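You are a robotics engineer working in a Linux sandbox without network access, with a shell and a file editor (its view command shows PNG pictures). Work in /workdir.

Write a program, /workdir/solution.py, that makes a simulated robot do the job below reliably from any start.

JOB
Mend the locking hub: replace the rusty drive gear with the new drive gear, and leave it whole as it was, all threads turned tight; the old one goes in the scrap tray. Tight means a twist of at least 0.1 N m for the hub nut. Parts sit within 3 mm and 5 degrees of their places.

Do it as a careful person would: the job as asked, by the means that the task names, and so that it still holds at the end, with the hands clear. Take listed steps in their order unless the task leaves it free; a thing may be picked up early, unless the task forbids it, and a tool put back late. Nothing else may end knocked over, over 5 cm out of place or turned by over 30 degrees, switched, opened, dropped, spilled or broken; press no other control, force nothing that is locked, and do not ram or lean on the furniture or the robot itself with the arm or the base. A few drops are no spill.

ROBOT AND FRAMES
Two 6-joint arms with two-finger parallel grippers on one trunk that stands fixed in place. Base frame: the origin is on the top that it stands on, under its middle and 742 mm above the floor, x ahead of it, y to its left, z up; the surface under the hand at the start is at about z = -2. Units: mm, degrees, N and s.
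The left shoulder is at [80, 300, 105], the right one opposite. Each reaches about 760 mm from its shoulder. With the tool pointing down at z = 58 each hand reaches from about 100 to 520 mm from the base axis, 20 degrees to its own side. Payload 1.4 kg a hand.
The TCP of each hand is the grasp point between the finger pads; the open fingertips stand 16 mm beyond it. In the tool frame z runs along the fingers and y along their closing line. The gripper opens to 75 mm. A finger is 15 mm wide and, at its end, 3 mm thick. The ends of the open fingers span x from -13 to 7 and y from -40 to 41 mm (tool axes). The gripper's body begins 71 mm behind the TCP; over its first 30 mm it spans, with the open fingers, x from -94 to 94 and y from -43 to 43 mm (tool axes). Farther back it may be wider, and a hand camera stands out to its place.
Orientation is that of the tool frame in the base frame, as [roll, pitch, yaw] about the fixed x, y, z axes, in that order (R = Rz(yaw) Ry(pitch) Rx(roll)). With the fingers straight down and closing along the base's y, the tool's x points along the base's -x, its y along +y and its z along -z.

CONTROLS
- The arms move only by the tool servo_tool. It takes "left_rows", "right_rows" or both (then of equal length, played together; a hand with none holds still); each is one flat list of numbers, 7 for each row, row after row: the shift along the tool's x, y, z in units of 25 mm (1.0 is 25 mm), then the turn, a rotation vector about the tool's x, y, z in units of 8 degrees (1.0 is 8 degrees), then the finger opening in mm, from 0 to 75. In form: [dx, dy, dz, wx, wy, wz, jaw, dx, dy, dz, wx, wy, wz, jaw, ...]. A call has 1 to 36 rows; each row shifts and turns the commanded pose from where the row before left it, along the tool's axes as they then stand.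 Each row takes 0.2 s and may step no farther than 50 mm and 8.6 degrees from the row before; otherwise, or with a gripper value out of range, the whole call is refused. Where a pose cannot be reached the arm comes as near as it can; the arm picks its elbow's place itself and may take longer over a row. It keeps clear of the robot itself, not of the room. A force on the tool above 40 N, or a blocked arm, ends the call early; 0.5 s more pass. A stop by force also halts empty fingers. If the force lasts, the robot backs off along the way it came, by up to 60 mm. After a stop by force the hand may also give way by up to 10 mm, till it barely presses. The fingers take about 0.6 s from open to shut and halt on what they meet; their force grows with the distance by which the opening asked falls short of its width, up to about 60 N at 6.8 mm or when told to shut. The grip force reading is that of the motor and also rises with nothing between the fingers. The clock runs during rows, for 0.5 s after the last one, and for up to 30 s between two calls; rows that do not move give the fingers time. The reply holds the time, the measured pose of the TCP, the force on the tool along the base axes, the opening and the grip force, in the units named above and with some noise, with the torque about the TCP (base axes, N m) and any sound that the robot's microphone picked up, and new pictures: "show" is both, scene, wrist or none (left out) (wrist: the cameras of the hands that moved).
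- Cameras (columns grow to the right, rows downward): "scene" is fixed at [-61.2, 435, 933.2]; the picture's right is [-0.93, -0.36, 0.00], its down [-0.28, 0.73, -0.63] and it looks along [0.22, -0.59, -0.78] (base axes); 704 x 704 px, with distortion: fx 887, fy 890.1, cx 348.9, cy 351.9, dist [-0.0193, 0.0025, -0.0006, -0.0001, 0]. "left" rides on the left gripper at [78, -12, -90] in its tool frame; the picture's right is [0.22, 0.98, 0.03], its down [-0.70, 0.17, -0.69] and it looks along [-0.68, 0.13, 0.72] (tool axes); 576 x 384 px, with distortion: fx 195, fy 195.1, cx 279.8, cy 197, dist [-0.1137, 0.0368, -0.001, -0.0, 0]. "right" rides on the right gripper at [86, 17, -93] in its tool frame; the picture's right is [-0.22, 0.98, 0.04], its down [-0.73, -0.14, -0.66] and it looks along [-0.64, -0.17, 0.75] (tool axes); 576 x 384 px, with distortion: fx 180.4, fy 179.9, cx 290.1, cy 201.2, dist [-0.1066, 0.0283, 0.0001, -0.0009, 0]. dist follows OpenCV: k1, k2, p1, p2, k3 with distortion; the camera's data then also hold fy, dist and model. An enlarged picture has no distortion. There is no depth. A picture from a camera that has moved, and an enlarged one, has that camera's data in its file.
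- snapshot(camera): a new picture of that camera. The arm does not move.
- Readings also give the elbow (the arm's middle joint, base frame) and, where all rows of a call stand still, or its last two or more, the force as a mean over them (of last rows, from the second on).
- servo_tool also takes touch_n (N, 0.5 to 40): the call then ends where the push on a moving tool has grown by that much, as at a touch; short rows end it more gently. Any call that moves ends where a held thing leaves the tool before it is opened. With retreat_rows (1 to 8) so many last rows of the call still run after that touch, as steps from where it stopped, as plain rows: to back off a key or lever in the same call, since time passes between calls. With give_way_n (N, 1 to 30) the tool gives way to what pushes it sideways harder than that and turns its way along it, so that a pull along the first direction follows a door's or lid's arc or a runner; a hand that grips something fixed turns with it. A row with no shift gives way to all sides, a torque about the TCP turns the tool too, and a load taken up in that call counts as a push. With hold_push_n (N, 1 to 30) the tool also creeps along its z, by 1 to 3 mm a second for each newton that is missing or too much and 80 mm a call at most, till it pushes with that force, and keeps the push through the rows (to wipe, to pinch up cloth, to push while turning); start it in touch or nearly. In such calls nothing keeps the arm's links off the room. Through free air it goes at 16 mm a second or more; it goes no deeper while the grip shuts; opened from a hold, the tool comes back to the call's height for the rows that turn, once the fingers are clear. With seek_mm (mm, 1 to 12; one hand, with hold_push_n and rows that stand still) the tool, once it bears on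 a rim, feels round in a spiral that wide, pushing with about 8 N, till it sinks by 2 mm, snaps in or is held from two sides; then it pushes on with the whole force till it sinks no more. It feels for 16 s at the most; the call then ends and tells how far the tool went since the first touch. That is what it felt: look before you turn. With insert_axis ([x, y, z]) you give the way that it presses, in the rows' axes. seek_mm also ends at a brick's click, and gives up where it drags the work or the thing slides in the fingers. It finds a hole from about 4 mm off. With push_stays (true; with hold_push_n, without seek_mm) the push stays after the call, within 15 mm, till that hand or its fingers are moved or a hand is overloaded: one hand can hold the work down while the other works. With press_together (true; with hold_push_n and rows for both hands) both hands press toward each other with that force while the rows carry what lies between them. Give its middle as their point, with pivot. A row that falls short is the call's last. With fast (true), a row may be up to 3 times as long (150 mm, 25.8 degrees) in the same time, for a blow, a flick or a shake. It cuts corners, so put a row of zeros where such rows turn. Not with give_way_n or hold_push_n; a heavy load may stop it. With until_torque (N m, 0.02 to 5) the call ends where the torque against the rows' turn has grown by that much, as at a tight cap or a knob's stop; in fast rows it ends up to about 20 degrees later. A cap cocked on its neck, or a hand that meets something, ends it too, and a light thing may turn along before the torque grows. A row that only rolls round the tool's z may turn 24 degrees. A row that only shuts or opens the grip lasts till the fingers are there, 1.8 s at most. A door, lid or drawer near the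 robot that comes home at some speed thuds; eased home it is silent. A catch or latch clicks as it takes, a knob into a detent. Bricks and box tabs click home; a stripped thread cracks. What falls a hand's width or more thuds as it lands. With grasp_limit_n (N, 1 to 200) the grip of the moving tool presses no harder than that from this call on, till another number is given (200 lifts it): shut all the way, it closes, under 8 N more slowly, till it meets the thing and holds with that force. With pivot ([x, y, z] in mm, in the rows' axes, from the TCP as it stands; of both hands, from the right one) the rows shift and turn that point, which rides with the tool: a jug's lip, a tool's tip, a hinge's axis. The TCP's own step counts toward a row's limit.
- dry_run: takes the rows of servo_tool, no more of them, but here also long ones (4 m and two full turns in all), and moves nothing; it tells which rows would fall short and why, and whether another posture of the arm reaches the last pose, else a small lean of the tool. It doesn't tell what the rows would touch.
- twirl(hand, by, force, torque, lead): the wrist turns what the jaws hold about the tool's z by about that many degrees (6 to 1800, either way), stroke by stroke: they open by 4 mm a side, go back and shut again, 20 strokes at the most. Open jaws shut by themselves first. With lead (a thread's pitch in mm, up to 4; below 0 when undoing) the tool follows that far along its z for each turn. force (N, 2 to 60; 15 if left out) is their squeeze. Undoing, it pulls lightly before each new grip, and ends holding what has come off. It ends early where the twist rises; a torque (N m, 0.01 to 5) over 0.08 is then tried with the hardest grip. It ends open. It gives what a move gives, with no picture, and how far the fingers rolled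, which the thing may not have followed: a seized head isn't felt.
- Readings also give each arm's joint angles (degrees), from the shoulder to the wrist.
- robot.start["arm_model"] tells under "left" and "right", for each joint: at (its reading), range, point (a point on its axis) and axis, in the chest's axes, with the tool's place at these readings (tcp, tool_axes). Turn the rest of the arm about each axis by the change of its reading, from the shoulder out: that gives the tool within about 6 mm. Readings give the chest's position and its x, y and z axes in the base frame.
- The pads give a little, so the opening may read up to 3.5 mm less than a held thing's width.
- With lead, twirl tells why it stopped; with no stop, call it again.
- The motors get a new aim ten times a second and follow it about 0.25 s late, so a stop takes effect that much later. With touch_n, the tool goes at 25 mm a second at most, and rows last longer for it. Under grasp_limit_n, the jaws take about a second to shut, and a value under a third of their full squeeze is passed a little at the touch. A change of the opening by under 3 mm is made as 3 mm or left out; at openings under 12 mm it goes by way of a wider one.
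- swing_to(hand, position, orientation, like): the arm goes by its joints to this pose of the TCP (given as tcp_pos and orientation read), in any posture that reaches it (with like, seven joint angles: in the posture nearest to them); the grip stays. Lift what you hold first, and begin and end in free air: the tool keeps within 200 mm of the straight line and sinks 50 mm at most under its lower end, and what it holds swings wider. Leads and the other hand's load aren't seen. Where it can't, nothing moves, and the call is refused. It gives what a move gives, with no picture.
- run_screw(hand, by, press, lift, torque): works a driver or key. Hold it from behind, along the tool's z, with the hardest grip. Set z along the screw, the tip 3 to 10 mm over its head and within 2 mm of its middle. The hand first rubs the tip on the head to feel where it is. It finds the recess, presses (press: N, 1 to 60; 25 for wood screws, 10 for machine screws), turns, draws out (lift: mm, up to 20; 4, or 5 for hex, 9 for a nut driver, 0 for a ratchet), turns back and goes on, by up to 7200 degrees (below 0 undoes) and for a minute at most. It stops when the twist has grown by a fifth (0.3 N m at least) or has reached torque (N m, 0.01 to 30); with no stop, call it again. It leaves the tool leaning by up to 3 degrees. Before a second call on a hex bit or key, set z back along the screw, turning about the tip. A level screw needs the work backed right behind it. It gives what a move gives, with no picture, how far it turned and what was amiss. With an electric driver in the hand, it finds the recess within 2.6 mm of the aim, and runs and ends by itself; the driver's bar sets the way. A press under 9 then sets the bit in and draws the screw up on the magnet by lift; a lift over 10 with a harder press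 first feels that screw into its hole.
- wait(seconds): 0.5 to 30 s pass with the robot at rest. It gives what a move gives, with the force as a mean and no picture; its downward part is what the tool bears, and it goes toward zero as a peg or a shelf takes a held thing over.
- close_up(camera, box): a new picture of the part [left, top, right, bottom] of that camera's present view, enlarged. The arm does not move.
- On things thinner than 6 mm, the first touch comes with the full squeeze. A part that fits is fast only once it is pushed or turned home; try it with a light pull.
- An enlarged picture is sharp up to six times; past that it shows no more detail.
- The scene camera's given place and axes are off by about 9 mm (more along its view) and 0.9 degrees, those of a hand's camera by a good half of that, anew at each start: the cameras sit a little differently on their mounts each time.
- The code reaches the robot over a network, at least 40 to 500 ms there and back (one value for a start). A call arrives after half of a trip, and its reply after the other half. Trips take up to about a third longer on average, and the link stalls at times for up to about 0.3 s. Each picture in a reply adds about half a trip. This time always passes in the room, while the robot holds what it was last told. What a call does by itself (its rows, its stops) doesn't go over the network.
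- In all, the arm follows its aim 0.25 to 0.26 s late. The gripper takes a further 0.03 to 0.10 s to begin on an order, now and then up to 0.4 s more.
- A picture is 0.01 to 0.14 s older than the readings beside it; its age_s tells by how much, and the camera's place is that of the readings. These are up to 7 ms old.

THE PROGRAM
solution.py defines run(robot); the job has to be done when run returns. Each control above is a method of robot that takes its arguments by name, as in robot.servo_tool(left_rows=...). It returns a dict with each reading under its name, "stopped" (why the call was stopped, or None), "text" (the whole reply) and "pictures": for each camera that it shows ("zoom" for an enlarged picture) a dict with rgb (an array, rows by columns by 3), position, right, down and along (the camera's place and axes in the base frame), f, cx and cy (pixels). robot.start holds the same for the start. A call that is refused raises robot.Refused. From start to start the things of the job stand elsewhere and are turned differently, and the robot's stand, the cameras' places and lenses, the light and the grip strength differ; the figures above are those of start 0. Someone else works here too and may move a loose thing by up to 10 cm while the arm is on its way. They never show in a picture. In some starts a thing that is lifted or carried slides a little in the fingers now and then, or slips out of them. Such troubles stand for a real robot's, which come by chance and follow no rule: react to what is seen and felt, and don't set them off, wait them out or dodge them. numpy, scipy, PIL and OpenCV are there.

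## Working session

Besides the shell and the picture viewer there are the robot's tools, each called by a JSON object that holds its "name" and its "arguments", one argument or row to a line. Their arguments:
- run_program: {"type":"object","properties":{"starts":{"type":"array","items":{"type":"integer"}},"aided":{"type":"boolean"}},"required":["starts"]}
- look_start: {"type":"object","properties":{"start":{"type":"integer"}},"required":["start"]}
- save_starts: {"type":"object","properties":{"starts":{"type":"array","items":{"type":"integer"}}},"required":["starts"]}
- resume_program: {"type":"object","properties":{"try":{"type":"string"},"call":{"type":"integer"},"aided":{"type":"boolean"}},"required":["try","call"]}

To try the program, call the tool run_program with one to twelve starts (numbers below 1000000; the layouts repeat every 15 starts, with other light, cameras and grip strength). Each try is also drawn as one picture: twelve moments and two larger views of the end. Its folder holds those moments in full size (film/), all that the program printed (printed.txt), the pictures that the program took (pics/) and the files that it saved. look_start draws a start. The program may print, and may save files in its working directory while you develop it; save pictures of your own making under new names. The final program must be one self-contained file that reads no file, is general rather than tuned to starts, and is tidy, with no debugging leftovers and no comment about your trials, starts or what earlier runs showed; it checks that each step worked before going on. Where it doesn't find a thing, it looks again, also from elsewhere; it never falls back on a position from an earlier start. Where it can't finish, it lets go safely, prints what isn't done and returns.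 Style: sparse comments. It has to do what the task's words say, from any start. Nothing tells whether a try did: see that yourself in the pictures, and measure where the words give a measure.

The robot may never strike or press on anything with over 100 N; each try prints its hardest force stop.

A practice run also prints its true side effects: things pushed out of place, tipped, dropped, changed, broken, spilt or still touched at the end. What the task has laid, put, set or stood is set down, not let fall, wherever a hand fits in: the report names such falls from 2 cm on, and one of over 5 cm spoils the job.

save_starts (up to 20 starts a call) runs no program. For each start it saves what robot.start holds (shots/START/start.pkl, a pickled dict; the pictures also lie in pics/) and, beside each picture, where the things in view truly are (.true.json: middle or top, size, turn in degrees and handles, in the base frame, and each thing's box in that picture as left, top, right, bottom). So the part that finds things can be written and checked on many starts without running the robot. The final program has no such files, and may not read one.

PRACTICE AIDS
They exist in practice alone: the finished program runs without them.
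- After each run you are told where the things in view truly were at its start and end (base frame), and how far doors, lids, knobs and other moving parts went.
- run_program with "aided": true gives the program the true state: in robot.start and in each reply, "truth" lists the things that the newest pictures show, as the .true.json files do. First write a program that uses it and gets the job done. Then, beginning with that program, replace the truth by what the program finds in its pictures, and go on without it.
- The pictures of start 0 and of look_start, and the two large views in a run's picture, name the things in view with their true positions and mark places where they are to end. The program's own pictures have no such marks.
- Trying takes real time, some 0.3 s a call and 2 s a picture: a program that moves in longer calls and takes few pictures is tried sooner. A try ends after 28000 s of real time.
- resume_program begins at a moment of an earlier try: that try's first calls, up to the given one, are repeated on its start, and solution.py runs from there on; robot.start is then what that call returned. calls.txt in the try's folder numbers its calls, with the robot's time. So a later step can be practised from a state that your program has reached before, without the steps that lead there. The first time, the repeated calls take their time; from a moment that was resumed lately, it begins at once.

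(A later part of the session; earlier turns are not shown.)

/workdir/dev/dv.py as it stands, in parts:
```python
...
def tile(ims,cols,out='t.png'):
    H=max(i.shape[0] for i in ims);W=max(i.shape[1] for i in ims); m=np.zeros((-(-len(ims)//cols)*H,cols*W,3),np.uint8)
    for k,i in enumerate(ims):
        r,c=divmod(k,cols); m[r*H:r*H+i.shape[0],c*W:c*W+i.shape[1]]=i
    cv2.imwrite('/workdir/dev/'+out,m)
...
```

```bash
cd /workdir/dev && cat devlog.py exp1.py exp1b.py dv.py sk.py tile.py vis.py
```

```text
import os, pickle, sys
np.set_printoptions(precision=2, suppress=True, linewidth=200)
_LOG = open('log.txt', 'w', buffering=1)
def log(*a): print(*a, file=_LOG)
class Spy:
    def __init__(s, robot):
        s.r = robot; s.start = robot.start; s.Refused = robot.Refused; s.n = 0; s.last = robot.start; s.truth = robot.start.get('truth')
    def __getattr__(s, name):
        def call(**k):
            o = getattr(s.r, name)(**k); s.n += 1
            s.truth = o.get('truth', s.truth)
            if 'time_s' in o and 'left_tcp_pos' in o:
                s.last = o
                h = k.get('hand') or ('left' if 'left_rows' in k else 'right')
                extra = [l for l in o['text'].split('\n') if not l.startswith(('time_s', 'left_', 'right_', 'chest')) and 'joints allow' not in l]
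                opts = {a: b for a, b in k.items() if not a.endswith('rows')}
                log(f"   #{s.n} {name[:5]} {h[0]} {len(k.get(h+'_rows',[]))//7} {opts or ''} t={o['time_s']} p={o[h+'_tcp_pos']} o={o[h+'_orientation']} F={o[h+'_contact_force']} T={o[h+'_torque']} jaw={o[h+'_opening']} g={o[h+'_grasp_force']}", o['stopped'] or '', *extra)
            return o
        return call
def truth_of(robot, name):
    return [(t['centre'], t['yaw'], t['tilt'], t['size']) for t in robot.truth or [] if name in t['name'] and 'centre' in t]
KEEP=[]
def keep(tag,arm,v,**k): KEEP.append(dict(tag=tag,rgb=v.rgb,f=v.f,c=v.c,dist=v.dist,open=v.open,camera=arm.camera if arm else v.told,pose=arm.pose if arm else None,jaw=arm.opening if arm else 0,**k)); pickle.dump(KEEP,open('keep.pkl','wb'))
class Job: pass
def hub_shots(j,arm,**o):
    vs=[arm.zoom(apply(j.hub,j.s*P[:,:3])) for P in (np.r_[ring(130,0,12),ring(45,120,12)],ring(48,112,12))]
    return [(v,arm.camera,scaled(hub_edges,j.s,capped=j.capped,**o)) for v in vs if v]
def refit(j,arm,free):
    H,s0=j.hub,j.s
    def res(x):
        hub,s=H@frame(x[15:18],(0,0,x[18])),s0+x[19]/100
        out=[gap(arm.truly(read,q,x[:15])@arm.mount,hub@frame(C[:3,3]*(s-1))@C)/[.3,.3,.3,.1,.1,.1] for read,q,C in arm.sightings]
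        return np.r_[np.ravel(out),x[:15]/arm.SLACK,x[15:]/([30,30,10,10,8] if free else 1e-3)]
    o=least_squares(res,np.r_[arm.errors,np.zeros(5)],max_nfev=6); x=o.x
    arm.errors=x[:15]; j.hub=H@frame(x[15:18],(0,0,x[18])); j.s=s0+x[19]/100; arm.rest=np.eye(4)
    log('refit',x[:15],j.hub[:3,3],j.s,np.sqrt(np.mean(o.fun**2)))
def sight(j,arm,doubt=(3,3,3,1,1,1),**o):
    sh=hub_shots(j,arm,**o); f=align(sh[:1],j.hub,doubt,200); f=align(sh,f.pose,(1,1,1,.5,.5,.5))
    C=inv(f.pose)@arm.camera; log('sight',round(f.share,2),gap(arm.pose,j.hub@C@inv(arm.mount)))
    arm.rest=inv(arm.truly(arm.read,arm.q,arm.errors))@j.hub@C@inv(arm.mount)
    C[:3,3]/=j.s; arm.sightings.append((arm.read,arm.q,C)); return f
def survey(robot):
    tr=robot.start['truth']; j=Job(); j.capped=True
    nuts=np.array([t['centre'] for t in tr if t['name']=='hub nut']); cap=[t for t in tr if t['name']=='hub cap'][0]
    j.hub=frame([*nuts.mean(0)[:2],-3],[0,0,cap['yaw']+90]); j.s=1.
    arm=Arm(robot,'left' if j.hub[1,3]>0 else 'right'); az=bearing(j.hub[:2,3]-arm.base)
    arm.move(hand([280,arm.base[1],150],0)); fs=[]
    for i,(z,yaw,lean,jaw) in enumerate([(205,0,15,75),(180,70,3,40),(180,-70,3,20),(170,0,0,60)]):
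        arm.jaw=jaw; arm.move(frame([*j.hub[:2,3],z],[*polar(lean,az-90),0])@hand((0,0,0),az+yaw),still=1)
        fs.append(arm.finger_shot()); f=align(fs,np.eye(4),[4,3,4,.5,.5,.5]); arm.mount=inv(f.pose)@fs[-1][1]; log('fingers',f.share,gap(np.eye(4),f.pose))
        sight(j,arm,(15,15,10,3,3,3) if i==0 else (6,6,6,2,2,2),dial=i==0); refit(j,arm,True)
    log('true hub',nuts.mean(0),cap)
    return j,arm,az
def scene_zoom(robot,P,r,tag):
    v=View(robot.start['pictures']['scene']); X=apply(inv(v.told),P); u=v.project(X); h=r*v.f[0]/X[2]
    keep(tag,None,View(robot.close_up(camera='scene',box=[int(x) for x in (*(u-h),*(u+h))])['pictures']['zoom']))
def run(robot):
    robot=Spy(robot); j,arm,az=survey(robot); s=j.s
    p=apply(j.hub,s*np.r_[polar(37,0),107.5]); yaw=-41+60
    arm.jaw=30; g=hand(p+[0,0,TIP],yaw)
    arm.move(raised(g,30)); arm.settle(raised(g,20)); sight(j,arm); arm.settle(raised(g,20)); sight(j,arm)
    near=lambda tag,P,r=14:keep(tag,arm,arm.zoom(P+np.r_[np.eye(3),-np.eye(3)]*r),hub=j.hub,s=s)
    near('nut',p)
    arm.settle(g); sight(j,arm); arm.settle(g); near('nut',p)
    log(truth_of(robot,'nut'))
    arm.grip(0,30); near('shut',p); log(gap(g,arm.pose))
    for i in range(6):
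        r=arm.take(robot.twirl(hand=arm.side,by=-360,force=30,lead=-1.5)); near('tw',p); log(truth_of(robot,'nut'),gap(g,arm.pose))
        if 'off' in r['text']: break
    arm.jaw=0; arm.move(raised(arm.pose,15),pace=5); sight(j,arm); near('up',p+[0,0,15],25); log(truth_of(robot,'nut'),gap(g,arm.pose))
import os,pickle,glob,json,sys,time
os.environ.setdefault('OMP_NUM_THREADS','1');os.environ.setdefault('OPENBLAS_NUM_THREADS','1')
for _f in sorted(glob.glob(os.path.dirname(os.path.abspath(__file__))+'/src/*.py')): exec(compile(open(_f).read(),_f,'exec'))
np.set_printoptions(precision=2,suppress=True,linewidth=170)
def pose_r(r,h):
    T=frame(r[h+'_tcp_pos']); T[:3,:3]=Rotation.from_euler('xyz',r[h+'_orientation'],degrees=True).as_matrix(); return T
def draw(v,uvs,k=1.5,crop=None,cols=((0,255,0),(255,0,255),(255,255,0)),gain=1,txt=None):
    im=cv2.resize(np.clip(v.rgb[...,::-1]*float(gain),0,255).astype(np.uint8),None,fx=k,fy=k,interpolation=cv2.INTER_CUBIC if k>=1 else cv2.INTER_AREA)
    for uv,col in zip(uvs,cols):
        for p in uv:
            if abs(p).max()<3000: cv2.circle(im,tuple(int(x) for x in np.round(((p+.5)*k-.5)*16)),16 if k>1 else 10,col,-1,cv2.LINE_AA,4)
    if crop is not None: im=np.ascontiguousarray(im[int(crop[1]*k):int(crop[3]*k),int(crop[0]*k):int(crop[2]*k)])
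    if txt: cv2.putText(im,txt,(4,16),0,.5,(0,255,255),1,cv2.LINE_AA)
    return im
def uv_of(shot,T):
    v,c,m=shot; M=inv(c)@T; uv=v.normals(M,m(inv(M)[:3,3]))[0]; return uv[v.shows(uv)]
def tile(ims,cols,out='t.png'):
    H=max(i.shape[0] for i in ims);W=max(i.shape[1] for i in ims); m=np.zeros((-(-len(ims)//cols)*H,cols*W,3),np.uint8)
    for k,i in enumerate(ims):
        r,c=divmod(k,cols); m[r*H:r*H+i.shape[0],c*W:c*W+i.shape[1]]=i
    cv2.imwrite('/workdir/dev/'+out,m)
def truth_hub(tr):
    nuts=np.array([t['centre'] for t in tr if t['name']=='hub nut']); cap=[t for t in tr if t['name']=='hub cap'][0]
    s=np.mean(np.array(cap['size'])/[84,77,68]); z=[t for t in tr if t['name']=='scrap tray'][0]['foot_top_z'][0]
    return frame([*nuts.mean(0)[:2],z],[0,0,cap['yaw']+90]),s
def bundle(groups,G,names,prior=.5,rounds=5,sig=(2,1.5,1,.7,.6),verbose=True):
    """groups: list of dict(shots=[(view,cam,modelfn(G,eye))],T,guess,doubt). Shape derivative by nearest-sample matching."""
    from scipy.spatial import cKDTree
    for it in range(rounds):
        sg=sig[min(it,len(sig)-1)]; data=[]
        for g in groups:
            Js=[];Jg=[];off=[];val=[]
            for v,c,m in g['shots']:
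                M=inv(c)@g['T']; eye=inv(M)[:3,3]; E0=m(G,eye); uv,n=v.normals(M,E0); ok=v.shows(uv)
                if ok.sum()<2: continue
                E=E0[ok];uv=uv[ok];n=n[ok]
                pl,wo=v.edges(uv,n,E[:,7].astype(int),10); off.append(pl[:,20]); val.append(wo[:,20]*E[:,6])
                Js.append(np.stack([((v.project(apply(M@step(d),E[:,:3]))-uv)*n).sum(1) for d in 1e-3*np.eye(6)],1)*1e3)
                cols=[]
                for k in names:
                    E1=m({**G,k:G[k]+1e-4},eye)
                    P=E1[ok,:3] if len(E1)==len(E0) else E1[cKDTree(E1[:,:3]).query(E[:,:3])[1],:3]
                    dd=((v.project(apply(M,P))-uv)*n).sum(1)*1e4; cols.append(np.where(abs(dd)<100,dd,0))
                Jg.append(np.stack(cols,1))
            data.append([np.concatenate(a) for a in(Js,Jg,off,val)])
        y=np.zeros(len(names)); xs=[np.zeros(6) for g in groups]
        for inner in range(25):
            A=np.eye(len(names))/prior**2; b=np.zeros(len(names)); keep=[]
            for g,(J,Jg,off,val),x in zip(groups,data,xs):
                w=val/(1+((off-J@x-Jg@y)/sg)**2)**2/sg**2; D=np.array(g['doubt'],float)**-2
                Pm=inv(J.T*w@J+np.diag(D)); C=Jg.T*w@J; r=J.T*w@off+D*gap(g['T'],g['guess'])
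                A+=Jg.T*w@Jg-C@Pm@C.T; b+=Jg.T*w@off-C@Pm@r; keep.append((Pm,C,r))
            y=np.linalg.solve(A,b); xs=[Pm@(r-C.T@y) for Pm,C,r in keep]
        for k,d in zip(names,y): G[k]=float(G[k]+d)
        sh=[]
        for g,x,(J,Jg,off,val) in zip(groups,xs,data):
            g['T']=g['T']@step(x); sh.append(np.mean(np.exp(-.5*((off-J@x-Jg@y)/.8)**2)*(val>0)))
        if verbose: print('round',it,'share',np.round(np.mean(sh),3),'max step',np.round(abs(y).max(),2))
    print({k:round(G[k],2) for k in names}); return np.sqrt(np.diag(inv(A)))
from dv import *
K=pickle.load(open(f'../runs/{sys.argv[1]}/keep.pkl','rb')); print([(i,k['tag']) for i,k in enumerate(K)])
idx=eval(sys.argv[4]) if len(sys.argv)>4 else range(len(K)); sc=float(sys.argv[3]); ims=[]
for i in idx:
    im=K[i]['rgb'][...,::-1]; k=sc*384/im.shape[0]; im=cv2.resize(im,None,fx=k,fy=k,interpolation=cv2.INTER_AREA if k<1 else cv2.INTER_CUBIC); cv2.putText(im,f"{i} {K[i]['tag']}",(4,16),0,.5,(0,255,255),1,cv2.LINE_AA); ims.append(im)
tile(ims,int(sys.argv[2]))
import sys,cv2,numpy as np
# tile.py out cols scale files...
out,cols,sc=sys.argv[1],int(sys.argv[2]),float(sys.argv[3])
ims=[cv2.imread(f) for f in sys.argv[4:]]
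H=max(i.shape[0] for i in ims);W=max(i.shape[1] for i in ims)
rows=(len(ims)+cols-1)//cols
m=np.zeros((rows*H,cols*W,3),np.uint8)
for k,(i,f) in enumerate(zip(ims,sys.argv[4:])):
    r,c=divmod(k,cols); m[r*H:r*H+i.shape[0],c*W:c*W+i.shape[1]]=i
    p=f.split('/')
    cv2.putText(m,(p[1] if len(p)>2 else '')+' '+p[-1],(c*W+5,r*H+int(20/sc**.5)),0,.6/sc**.5,(0,255,255),2)
cv2.imwrite(out,cv2.resize(m,None,fx=sc,fy=sc,interpolation=cv2.INTER_AREA if sc<1 else cv2.INTER_CUBIC))
import numpy as np, cv2, pickle
from scipy.spatial.transform import Rotation as Rot
np.set_printoptions(precision=2,suppress=True,linewidth=170)

def rot(w):
    return cv2.Rodrigues(np.radians(np.asarray(w, float)))[0]
def rotvec(R):
    return Rot.from_matrix(R).as_rotvec(degrees=True)
def frame(p=(0,0,0), w=(0,0,0)):
    T=np.eye(4); T[:3,:3]=rot(w); T[:3,3]=p; return T
def apply(T,P):
    return np.asarray(P,float)@T[:3,:3].T+T[:3,3]
inv=np.linalg.inv

class View:
    def __init__(s,pic):
        s.rgb=np.ascontiguousarray(pic['rgb'])
        s.img=cv2.GaussianBlur(s.rgb.astype(np.float32),(0,0),0.7)
        s.h,s.w=s.rgb.shape[:2]
        s.f=np.array([pic['f'],pic.get('fy',pic['f'])]); s.c=np.array([pic['cx'],pic['cy']])
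        s.dist=np.array(pic.get('dist',np.zeros(5)),float)
        s.T=np.eye(4); s.T[:3,3]=pic['position']
        s.T[:3,:3]=Rot.from_matrix(np.array([pic['right'],pic['down'],pic['along']]).T).as_matrix()
    def project(s,P):
        z=np.maximum(P[...,2],1e-3); x,y=P[...,0]/z,P[...,1]/z
        k1,k2,p1,p2,_=s.dist; r2=x*x+y*y; g=1+k1*r2+k2*r2*r2
        return np.stack([x*g+2*p1*x*y+p2*(r2+2*x*x),y*g+p1*(r2+2*y*y)+2*p2*x*y],-1)*s.f+s.c
    def rays(s,uv):
        t=(np.asarray(uv,float)-s.c)/s.f; P=np.concatenate([t,np.ones(t.shape[:-1]+(1,))],-1)
        for _ in range(12):
            r2=(P[...,:2]**2).sum(-1,keepdims=True)
            P[...,:2]+=(t-(s.project(P)-s.c)/s.f)/np.maximum(1+3*s.dist[0]*r2+5*s.dist[1]*r2*r2,.8)
        return P
    def sample(s,uv,img=None):
        m=np.clip(uv,-1e4,1e4).astype(np.float32)
        return cv2.remap(s.img if img is None else img,m[...,0],m[...,1],cv2.INTER_LINEAR,borderMode=cv2.BORDER_REPLICATE)
    def inside(s,uv,m=3):
        return (uv[...,0]>m)&(uv[...,0]<s.w-1-m)&(uv[...,1]>m)&(uv[...,1]<s.h-1-m)
    def edges(s,uv,n,reach):
        """offset along n to best edge, strength"""
        L=int(np.ceil(2*reach))+2; o=np.arange(-L,L+.1,.5)
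        t=np.stack([-n[:,1],n[:,0]],1)
        line=uv[:,None]+o[None,:,None]*n[:,None]
        c=sum(s.sample(line+k*t[:,None]) for k in(-1,0,1))/3
        g=np.linalg.norm(c[:,4:]-c[:,:-4],axis=2)/np.sqrt(c[:,2:-2].mean(2)+30)
        g0=np.linalg.norm(c[:,4:]-c[:,:-4],axis=2)
        o=o[2:-2]
        peak=(g0[:,1:-1]>=g0[:,:-2])&(g0[:,1:-1]>g0[:,2:])
        sc=peak*np.sqrt(g[:,1:-1])*np.exp(-.5*(o[1:-1]/reach)**2)*(g[:,1:-1]>.7)
        k=sc.argmax(1)+1; i=np.arange(len(uv))
        a,b,d=g0[i,k-1],g0[i,k],g0[i,k+1]
        off=o[k]+.5*np.clip(.5*(a-d)/np.minimum(a-2*b+d,-1e-6),-1,1)
        return off,g[i,k]*(sc[i,k-1]>0)

def line(a,b,n):
    a,b=np.asarray(a,float),np.asarray(b,float)
    P=a+(b-a)*((np.arange(n)+.5)/n)[:,None]
    return np.c_[P,np.tile((b-a)/np.linalg.norm(b-a),(n,1))]
def ring(c,r,z,n):
    a=(np.arange(n)+.5)*2*np.pi/n; o=np.zeros(n)
    return np.c_[c[0]+r*np.cos(a),c[1]+r*np.sin(a),o+z,-np.sin(a),np.cos(a),o]
def polygon(c,r,z,sides,n,phase=0):
    """r: distance of the sides"""
    a=np.radians(phase)+(np.arange(sides+1)-.5)*2*np.pi/sides; R=r/np.cos(np.pi/sides)
    V=np.c_[c[0]+R*np.cos(a),c[1]+R*np.sin(a),np.full(sides+1,z)]
    return np.vstack([line(V[i],V[i+1],n) for i in range(sides)])
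def outline(loop,profile,eye):
    """edges of a convex stack that stand against the background; profile bottom to top [(r,z)]. returns E, keep"""
    E=[loop(r,z) for r,z in profile]; out=np.c_[E[0][:,4],-E[0][:,3]]
    front=[np.zeros(len(out),bool)]
    for i,e in enumerate(E):
        dr,dz=np.subtract(profile[i+1],profile[i]) if i+1<len(E) else (-1,0)
        d=eye-e[:,:3]
        front.append((d[:,:2]*out).sum(1)*dz-d[:,2]*dr>0)
    return np.vstack(E),np.concatenate([front[i]!=front[i+1] for i in range(len(E))])
def flanks(c,r,z0,z1,eye,n):
    d=eye[:2]-c; a=np.arctan2(d[1],d[0]); b=np.arccos(min(r/np.linalg.norm(d),1))
    return np.vstack([line([c[0]+r*np.cos(t),c[1]+r*np.sin(t),z0],[c[0]+r*np.cos(t),c[1]+r*np.sin(t),z1],n) for t in(a-b,a+b)])
def hidden(P,eye,posts):
    """posts: (x,y,r,z0,z1)"""
    d=eye-P; hid=np.zeros(len(P),bool); dz=np.where(abs(d[:,2])<1e-6,1e-6,d[:,2])
    for x,y,r,z0,z1 in posts:
        ta,tb=(z0-P[:,2])/dz,(z1-P[:,2])/dz
        t0,t1=np.maximum(np.minimum(ta,tb),0),np.minimum(np.maximum(ta,tb),1)
        q=P[:,:2]-(x,y); t=np.clip(-(q*d[:,:2]).sum(1)/((d[:,:2]**2).sum(1)+1e-9),t0,t1)
        hid|=(t1>t0)&(np.linalg.norm(q+t[:,None]*d[:,:2],axis=1)<r)
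    return hid
def polar(r,a): return np.array([r*np.cos(np.radians(a)),r*np.sin(np.radians(a))])
def normals(v,T,E):
    P=apply(T,E[:,:3]); uv=v.project(P); t=v.project(P+.05*E[:,3:6]@T[:3,:3].T)-uv
    t/=np.linalg.norm(t,axis=1,keepdims=True)+1e-12
    return uv,np.c_[t[:,1],-t[:,0]]
def draw(v,uvs,k=2,crop=None,cols=((0,255,0),(255,0,255),(255,255,0)),gain=1):
    im=cv2.resize(np.clip(v.rgb[...,::-1]*float(gain),0,255).astype(np.uint8),None,fx=k,fy=k,interpolation=cv2.INTER_CUBIC)
    for uv,col in zip(uvs,cols):
        for p in uv:
            if abs(p).max()<3000: cv2.circle(im,tuple(int(x) for x in np.round(((p+.5)*k-.5)*16)),18,col,-1,cv2.LINE_AA,4)
    if crop is not None: im=im[int(crop[1]*k):int(crop[3]*k),int(crop[0]*k):int(crop[2]*k)]
    return im
```

```bash
cd /workdir && cut -c1-330 runs/006_start0/log.txt | tail -70; cd dev; python3 sk.py 006_start0 3 0.8
```

```text
   #1 servo r 5  t=1.6 p=[284.1, -298.2, 149.7] o=[179.8, 0.3, -179.9] F=[1.0, -0.3, 1.0] T=[0.0, -0.02, -0.03] jaw=75.0 g=0.0 
   #2 servo r 9  t=4.2 p=[173.1, -166.9, 203.5] o=[179.8, 14.1, -130.8] F=[-0.4, -0.8, -0.2] T=[0.02, 0.0, 0.0] jaw=75.0 g=0.0 
fingers 0.9444132671906669 [-1.26  1.07  5.02 -0.1   0.02  0.03]
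sight 0.86 [  3.45   4.9  -12.09   1.38  -1.34   3.12]
refit [-0.01 -0.24 -0.32 -0.68  0.58  0.09 -0.01 -0.07 -0.01 -0.04 -0.01  0.04  0.   -0.01 -0.02] [ 184.7  -164.18   -3.98] 0.975070353180011 0.15382132072459834
   #6 servo r 10  t=7.9 p=[181.5, -165.1, 179.0] o=[-177.5, 1.6, -61.4] F=[1.3, 0.6, 1.2] T=[-0.02, 0.02, 0.0] jaw=40.0 g=0.1 
fingers 0.6744304259819801 [-1.6   1.59  5.49  0.19  0.08  0.97]
sight 0.85 [ 2.78 -0.82 -0.08  0.39  0.54  0.97]
refit [ 0.01  0.05 -0.1  -1.27  1.32  2.78  0.03 -0.02  0.02  0.    0.   -0.17 -0.01 -0.02  0.  ] [ 184.3  -164.25    0.23] 0.953385039057222 0.25556587917102913
   #10 servo r 19  t=12.4 p=[179.3, -166.9, 178.2] o=[179.1, 1.0, -155.5] F=[0.2, -0.1, -0.3] T=[-0.02, 0.0, -0.03] jaw=20.0 g=0.0  right hand out of reach, approached as far as the arm can: row 13 (row 13: joint 4 at its end (1 is at the shoulder); short by 2.0 mm and 4.0 degrees)
fingers 0.6705863294391552 [-1.34  1.35  5.02  0.09  0.28  0.45]
sight 0.87 [-0.82  0.9  -0.35  0.24  0.06 -0.75]
refit [ 0.01 -0.11 -0.6  -0.26  1.51  3.61 -0.01 -0.13  0.2   0.01  0.01 -0.09 -0.05 -0.05  0.01] [ 182.57 -166.39    2.51] 0.9577913934293442 0.4018360680360746
   #14 servo r 5  t=15.3 p=[178.5, -169.9, 169.1] o=[178.4, -0.8, -128.4] F=[0.2, -0.6, 0.2] T=[0.0, 0.0, 0.01] jaw=60.0 g=0.0 
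fingers 0.6575706204407226 [-1.36  1.32  5.06  0.14  0.25  0.53]
sight 0.86 [-0.18 -0.88 -0.13  0.09 -0.11  0.41]
refit [-0.   -0.02 -0.69 -0.21  1.48  3.78 -0.13 -0.15  0.26  0.   -0.   -0.03 -0.09 -0.09 -0.  ] [ 182.37 -166.01    3.26] 0.9575622314866347 0.5650239205109195
true hub [ 176.   -166.    105.33] {'name': 'hub cap', 'centre': [184.0, -167.0, 83.0], 'size': [80.0, 73.0, 65.0], 'yaw': -95.0, 'tilt': 0, 'foot_top_z': [50.0, 115.0]}
   #18 servo r 4  t=18.1 p=[212.6, -170.4, 149.0] o=[178.5, -1.2, -156.3] F=[0.7, -0.2, 0.8] T=[0.01, 0.01, 0.0] jaw=30.0 g=0.1 
   #19 servo r 1  t=18.9 p=[212.1, -171.4, 137.2] o=[178.6, -1.6, -157.2] F=[-0.5, -1.0, -0.4] T=[-0.02, -0.02, -0.03] jaw=30.0 g=0.0 
   #20 servo r 1  t=19.8 p=[212.6, -171.7, 136.4] o=[178.7, -2.1, -157.3] F=[-0.5, 0.3, 0.1] T=[-0.02, -0.03, 0.04] jaw=30.0 g=0.1 
   #21 servo r 1  t=20.7 p=[212.5, -170.9, 136.4] o=[178.7, -1.9, -157.2] F=[0.2, -0.5, -1.0] T=[-0.07, -0.03, 0.01] jaw=30.0 g=0.1 
   #22 servo r 1  t=21.6 p=[213.0, -170.7, 137.9] o=[178.7, -1.7, -157.4] F=[-0.7, 0.5, -1.1] T=[0.02, -0.02, 0.02] jaw=30.0 g=0.1 
   #23 servo r 1  t=22.6 p=[213.0, -170.7, 137.8] o=[178.7, -1.7, -157.4] F=[-0.5, 0.4, 0.0] T=[0.02, -0.02, 0.02] jaw=30.0 g=0.1 
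   #24 servo r 1  t=23.4 p=[212.9, -170.7, 138.5] o=[178.6, -1.4, -157.3] F=[0.5, 0.7, -1.2] T=[0.01, 0.03, 0.02] jaw=30.0 g=0.0 
   #25 servo r 1  t=24.4 p=[212.7, -170.8, 138.6] o=[178.6, -1.5, -157.1] F=[-0.9, -0.7, -1.8] T=[-0.01, 0.02, -0.03] jaw=30.0 g=0.0 
   #26 servo r 1  t=25.3 p=[213.5, -171.6, 138.4] o=[179.0, -1.4, -157.2] F=[-0.5, -0.5, -1.0] T=[0.01, 0.01, -0.01] jaw=30.0 g=0.1 
sight 0.9 [-0.4  -0.29 -0.14 -0.18  0.01  0.11]
   #29 servo r 1  t=26.8 p=[212.9, -170.6, 138.3] o=[179.0, -1.3, -157.2] F=[0.6, -1.1, 0.6] T=[0.0, 0.0, 0.0] jaw=30.0 g=0.0 
   #30 servo r 1  t=27.7 p=[212.6, -170.9, 138.3] o=[179.0, -1.4, -157.2] F=[0.4, -0.1, 0.3] T=[0.01, -0.02, 0.02] jaw=30.0 g=0.0 
sight 0.9 [-0.19 -0.36 -0.2   0.01  0.05 -0.03]
   #34 servo r 1  t=29.6 p=[212.1, -171.3, 120.1] o=[179.0, -1.6, -157.2] F=[0.7, 0.3, 0.6] T=[0.02, 0.02, -0.05] jaw=30.0 g=0.1 
   #35 servo r 1  t=30.4 p=[211.6, -171.0, 117.0] o=[178.8, -1.4, -157.2] F=[1.0, 1.0, 0.2] T=[-0.01, -0.01, -0.01] jaw=30.0 g=0.0 
   #36 servo r 1  t=31.3 p=[211.6, -171.0, 117.0] o=[178.8, -1.4, -157.2] F=[0.8, 0.4, 0.7] T=[-0.03, 0.0, 0.02] jaw=30.0 g=0.0 
   #37 servo r 1  t=32.2 p=[211.4, -171.3, 117.1] o=[178.8, -1.5, -157.0] F=[-0.6, 0.9, -0.9] T=[0.01, 0.01, -0.03] jaw=30.0 g=0.2 
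   #38 servo r 1  t=33.1 p=[211.1, -171.1, 117.9] o=[178.8, -1.6, -157.0] F=[-0.9, -0.6, -0.3] T=[-0.01, -0.02, 0.01] jaw=30.0 g=0.1 
   #39 servo r 1  t=34.0 p=[211.5, -170.8, 117.9] o=[178.8, -1.5, -157.0] F=[-0.9, -1.1, -0.7] T=[-0.03, -0.01, 0.0] jaw=30.0 g=0.1 
sight 0.86 [ 0.43 -0.16  0.27  0.08  0.   -0.02]
   #42 servo r 1  t=35.6 p=[211.7, -170.8, 117.9] o=[178.8, -1.5, -157.0] F=[-1.1, -0.3, -0.8] T=[-0.03, 0.0, -0.01] jaw=30.0 g=0.0 
   #43 servo r 1  t=36.5 p=[212.0, -170.8, 117.9] o=[178.8, -1.6, -157.3] F=[-0.8, -1.2, -1.2] T=[-0.03, 0.0, 0.0] jaw=30.0 g=0.0 
[([211.0, -169.0, 106.0], -41.0, 0, [17.0, 17.0, 11.0]), ([161.0, -134.0, 105.0], -137.0, 0, [17.0, 17.0, 11.0]), ([156.0, -195.0, 105.0], -49.0, 0, [17.0, 17.0, 11.0])]
   #45 servo r 2 {'grasp_limit_n': 30} t=38.5 p=[212.2, -170.7, 117.9] o=[178.9, -1.6, -157.3] F=[0.1, 0.0, 0.8] T=[-0.01, 0.0, 0.01] jaw=15.6 g=27.2 
[-0.01 -0.11  0.2   0.1   0.11  0.13]
   #47 twirl r 0 {'hand': 'right', 'by': -360, 'force': 30, 'lead': -1.5} t=137.0 p=[211.3, -167.6, 113.5] o=[-179.9, 0.8, -12.3] F=[-0.1, 0.2, 0.3] T=[-0.01, -0.01, 0.01] jaw=74.6 g=0.0  fingers rolled: -224.0 strokes: 4
[([211.0, -169.0, 107.0], -158.0, 0, [17.0, 17.0, 11.0]), ([161.0, -134.0, 105.0], -137.0, 0, [17.0, 17.0, 11.0]), ([156.0, -195.0, 105.0], -49.0, 0, [17.0, 17.0, 11.0])] [   0.77    0.94    2.16    1.64   -0.05 -144.86]
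   #49 twirl r 0 {'hand': 'right', 'by': -360, 'force': 30, 'lead': -1.5} t=209.6 p=[209.9, -169.0, 116.2] o=[-179.9, -0.4, -22.9] F=[1.1, -0.8, 0.2] T=[0.0, 0.03, 0.02] jaw=74.9 g=0.1  fingers rolled: -100.0 strokes: 3
[([211.0, -169.0, 107.0], -62.0, 0, [17.0, 17.0, 11.0]), ([161.0, -134.0, 105.0], -137.0, 0, [17.0, 17.0, 11.0]), ([156.0, -195.0, 105.0], -49.0, 0, [17.0, 17.0, 11.0])] [   2.85    0.52   -0.56    3.04    0.05 -134.22]
   #51 twirl r 0 {'hand': 'right', 'by': -360, 'force': 30, 'lead': -1.5} t=294.5 p=[214.0, -166.9, 113.1] o=[-178.7, 2.2, -136.5] F=[0.9, 0.6, -0.1] T=[0.02, -0.06, -0.02] jaw=74.8 g=0.1  fingers rolled: -64.0 strokes: 2
[([211.0, -169.0, 107.0], -62.0, 0, [17.0, 17.0, 11.0]), ([161.0, -134.0, 105.0], -137.0, 0, [17.0, 17.0, 11.0]), ([156.0, -195.0, 105.0], -49.0, 0, [17.0, 17.0, 11.0])] [ -2.5    3.43   4.34   1.96  -3.91 -20.58]
   #53 twirl r 0 {'hand': 'right', 'by': -360, 'force': 30, 'lead': -1.5} t=312.8 p=[223.6, -160.0, 109.7] o=[-179.0, 0.9, -133.7] F=[0.7, 0.2, -0.3] T=[-0.04, 0.0, -0.02] jaw=0.0 g=46.1 the grip shut on nothing fingers rolled: 0.0 strokes: 1 stopped: the grip shut on nothing
[([211.0, -169.0, 107.0], -49.0, 0, [17.0, 17.0, 11.0]), ([161.0, -134.0, 105.0], -137.0, 0, [17.0, 17.0, 11.0]), ([156.0, -195.0, 105.0], -49.0, 0, [17.0, 17.0, 11.0])] [-13.81   6.82   7.76   2.01  -2.56 -23.42]
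   #55 twirl r 0 {'hand': 'right', 'by': -360, 'force': 30, 'lead': -1.5} t=315.3 p=[223.6, -160.0, 109.7] o=[-179.0, 0.9, -133.7] F=[-0.1, 0.5, 0.8] T=[0.0, 0.03, 0.01] jaw=0.0 g=46.4 the jaws are shut, and hold nothing fingers rolled: 0.0 strokes: 0 stopped: the jaws are shut, and hold nothing
[([211.0, -169.0, 107.0], -49.0, 0, [17.0, 17.0, 11.0]), ([161.0, -134.0, 105.0], -137.0, 0, [17.0, 17.0, 11.0]), ([156.0, -195.0, 105.0], -49.0, 0, [17.0, 17.0, 11.0])] [-13.81   6.82   7.76   2.01  -2.56 -23.42]
   #57 twirl r 0 {'hand': 'right', 'by': -360, 'force': 30, 'lead': -1.5} t=317.8 p=[223.6, -160.0, 109.7] o=[-179.0, 0.9, -133.7] F=[0.6, -0.5, 1.2] T=[-0.01, 0.03, -0.02] jaw=0.0 g=45.9 the jaws are shut, and hold nothing fingers rolled: 0.0 strokes: 0 stopped: the jaws are shut, and hold nothing
[([211.0, -169.0, 107.0], -49.0, 0, [17.0, 17.0, 11.0]), ([161.0, -134.0, 105.0], -137.0, 0, [17.0, 17.0, 11.0]), ([156.0, -195.0, 105.0], -49.0, 0, [17.0, 17.0, 11.0])] [-13.81   6.82   7.76   2.01  -2.56 -23.42]
   #59 servo r 3  t=319.4 p=[223.1, -160.9, 120.4] o=[-179.0, 0.5, -133.7] F=[-0.5, 0.5, -0.4] T=[0.04, -0.04, 0.0] jaw=0.0 g=45.8 
sight 0.88 [ 0.34  0.68  0.36 -0.05  0.01 -0.13]
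[([211.0, -169.0, 107.0], -49.0, 0, [17.0, 17.0, 11.0]), ([161.0, -134.0, 105.0], -137.0, 0, [17.0, 17.0, 11.0]), ([156.0, -195.0, 105.0], -49.0, 0, [17.0, 17.0, 11.0])] [-12.29   6.54  -2.53   2.08  -2.15 -23.56]
[(0, 'nut'), (1, 'nut'), (2, 'shut'), (3, 'tw'), (4, 'tw'), (5, 'tw'), (6, 'tw'), (7, 'tw'), (8, 'tw'), (9, 'up')]
```

View /workdir/start0/pics/000_scene.png

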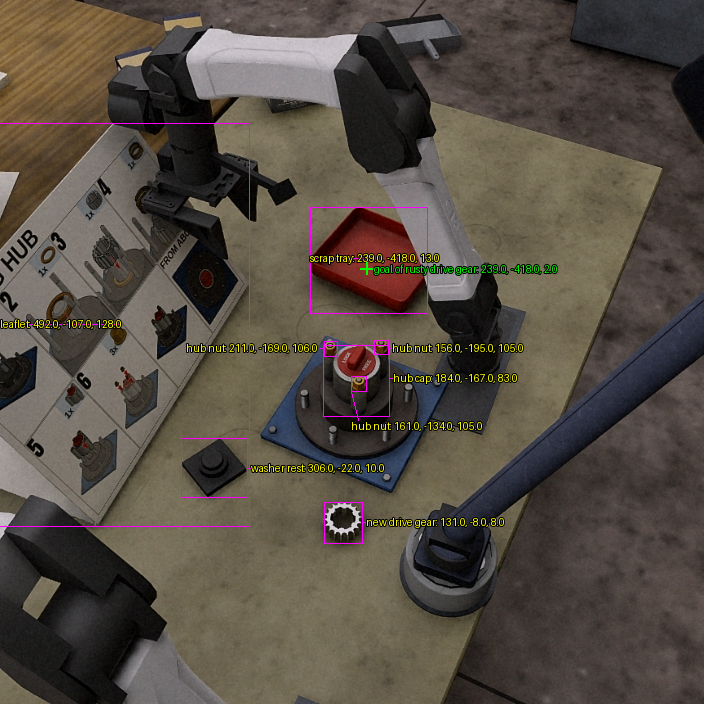

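View /workdir/dev/t.png

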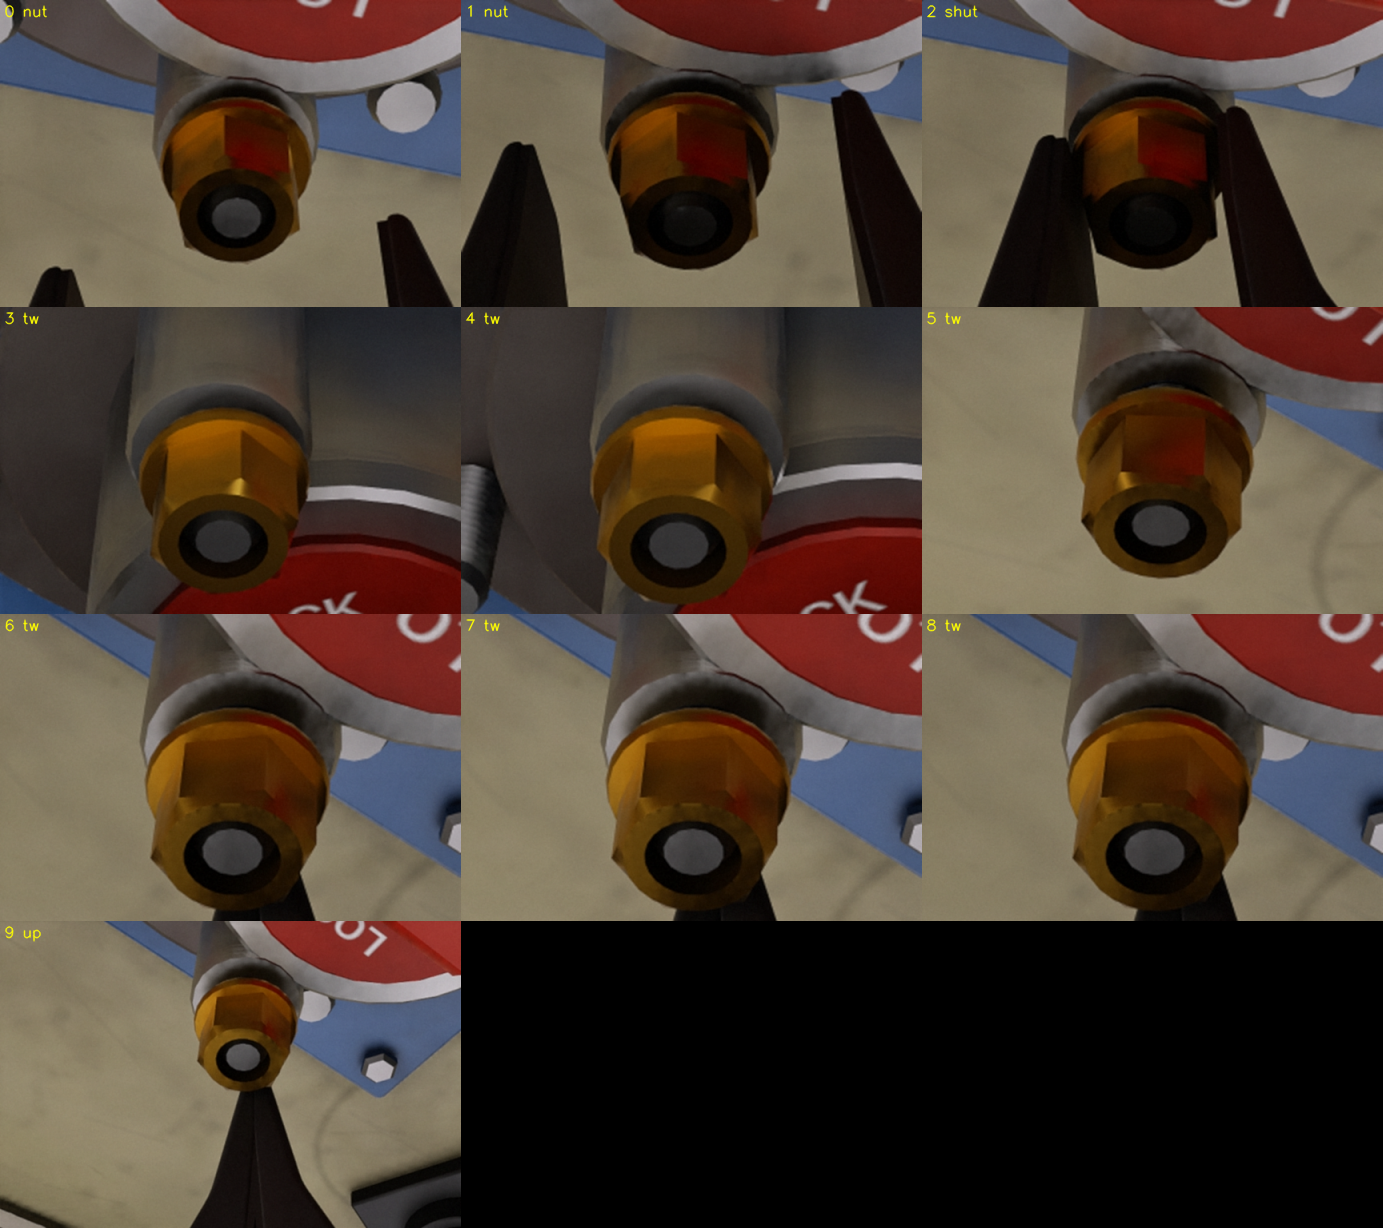

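```bash
cd /workdir/dev && cat fithub2.py; python3 -c "
from dv import *
D=pickle.load(open('../runs/005_start0/data.pkl','rb'))
print(type(D), D.keys() if isinstance(D,dict) else len(D))
H=pickle.load(open('hub2.pkl','rb')); print(type(H), len(H))
"
```

```text
from dv import *
G=dict(pl=95,plz=6,dr=82,dz=18,br=48,bz=53,boltr=115.8,boltz=12,bolts=3.9,wr=68,wz=46.5,ws=4.65,tz=117.5,ts=2.65,R=37,dial=24,dialz=104.2)
def hub(g,eye,dial=False):
    parts=[mark(outline(lambda r,z:polygon(r,z,4,25),[(g['pl']-1.5,g['plz']-6),(g['pl'],g['plz']-4.5),(g['pl'],g['plz']-1.5),(g['pl']-1.5,g['plz'])],eye),BLUE),
      mark(outline(lambda r,z:ring(r,z,80),[(g['dr']-1.5,g['plz']),(g['dr'],g['plz']+1.5),(g['dr'],g['dz']-1.5),(g['dr']-1.5,g['dz'])],eye)*[1,1,1,-1,-1,-1],BLUE),
      mark(ring(g['br'],g['bz'],40),ANY,.5)]
    parts+=[mark(polygon(g['bolts'],g['boltz'],6,1,polar(g['boltr'],a)),BRIGHT) for a in range(45,360,90)]
    parts+=[mark(ring(g['ws'],g['wz'],14,polar(g['wr'],a)),BRIGHT) for a in range(30,360,60)]
    parts+=[mark(ring(g['ts'],g['tz'],16,polar(g['R'],a)),BRIGHT) for a in range(0,360,120)]
    if dial: parts.append(mark(ring(24,104.2,40),RED,.5))
    posts=[(0,0,80,8,16),(0,0,47,18,52.5)]+[(*polar(68,a),6.5,18,44) for a in range(30,360,60)]
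    posts+=[(0,0,32,55,103)]+[(0,y,7.5,106,124) for y in(-12,0,12)]+[(*polar(37,a),11,55,114) for a in range(0,360,120)]
    return unhidden(parts,eye,posts)
groups=[]
for st in (0,1,4,8,14,18):
    d=pickle.load(open(f'../runs/005_start{st}/data.pkl','rb')); H,s=truth_hub(d['start']['truth']); P={p['tag']:p for p in d['pics']}
    for i in range(10):
        vs=[View(P[k+str(i)]['pic']) for k in('hub','top')]
        T=inv(vs[0].told)@H; T[:3,3]/=s; t=time.time()
        f0=align([(vs[0],np.eye(4),lambda e:hub(G,e,True))],T,[15,15,10,3,3,3],200)
        f=align([(v,np.eye(4),lambda e:hub(G,e)) for v in vs],f0.pose,[1,1,1,.5,.5,.5])
        print(st,i,round(f0.share,2),round(f.share,2),gap(f0.pose,f.pose),round(time.time()-t,2)) if i==0 or f.share<.6 else 0
        groups.append(dict(shots=[(v,np.eye(4),hub) for v in vs],T=f.pose,guess=f.pose,doubt=[5,5,5,3,3,3],st=st,r=P['hub'+str(i)]['r'],h=P['hub0']['h']))
print(bundle(groups,G,[k for k in G if k not in('R','dz','dial','dialz')],prior=1,rounds=4,sig=(1,.7,.6)))
pickle.dump([(g['st'],g['h'],g['r'],g['shots'][0][0].told,g['T']) for g in groups],open('hub2.pkl','wb'))
<class 'dict'> dict_keys(['pics', 'log', 'start'])
<class 'list'> 60
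```

```bash
cd /workdir/dev && cat > t5.py <<'E'
from dv import *
ims=[]
for st,idx in ((0,(0,3,5)),(1,(1,7,9)),(8,(2,4,8))):
    d=pickle.load(open(f'../runs/005_start{st}/data.pkl','rb')); P={p['tag']:p for p in d['pics']}
    if st==0: print(list(P))
    for i in idx: ims.append(cv2.resize(P['top'+str(i)]['pic']['rgb'][...,::-1],None,fx=.85,fy=.85,interpolation=cv2.INTER_AREA))
tile(ims,3)
E
python3 t5.py; ls ../runs; ls ../runs/002_*/pics | head -40
```

```text
['fing75', 'fing40', 'tip40', 'fing12', 'tip12', 'hub0', 'top0', 'hub1', 'top1', 'hub2', 'top2', 'hub3', 'top3', 'hub4', 'top4', 'hub5', 'top5', 'hub6', 'top6', 'hub7', 'top7', 'hub8', 'top8', 'hub9', 'top9']
002_start2
002_start5
003_start0
004_start0
004_start10
004_start2
004_start3
005_start0
005_start1
005_start14
005_start18
005_start4
005_start8
006_start0
../runs/002_start2/pics:
000_left.json
000_left.png
000_right.json
000_right.png
000_scene.json
000_scene.png
001_zoom.json
001_zoom.png
002_zoom.json
002_zoom.png
003_zoom.json
003_zoom.png
004_zoom.json
004_zoom.png
005_zoom.json
005_zoom.png
006_zoom.json
006_zoom.png
007_zoom.json
007_zoom.png
008_zoom.json
008_zoom.png
009_zoom.json
009_zoom.png
010_zoom.json
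010_zoom.png

../runs/002_start5/pics:
000_left.json
000_left.png
000_right.json
000_right.png
000_scene.json
000_scene.png
001_zoom.json
001_zoom.png
002_zoom.json
002_zoom.png
003_zoom.json
```

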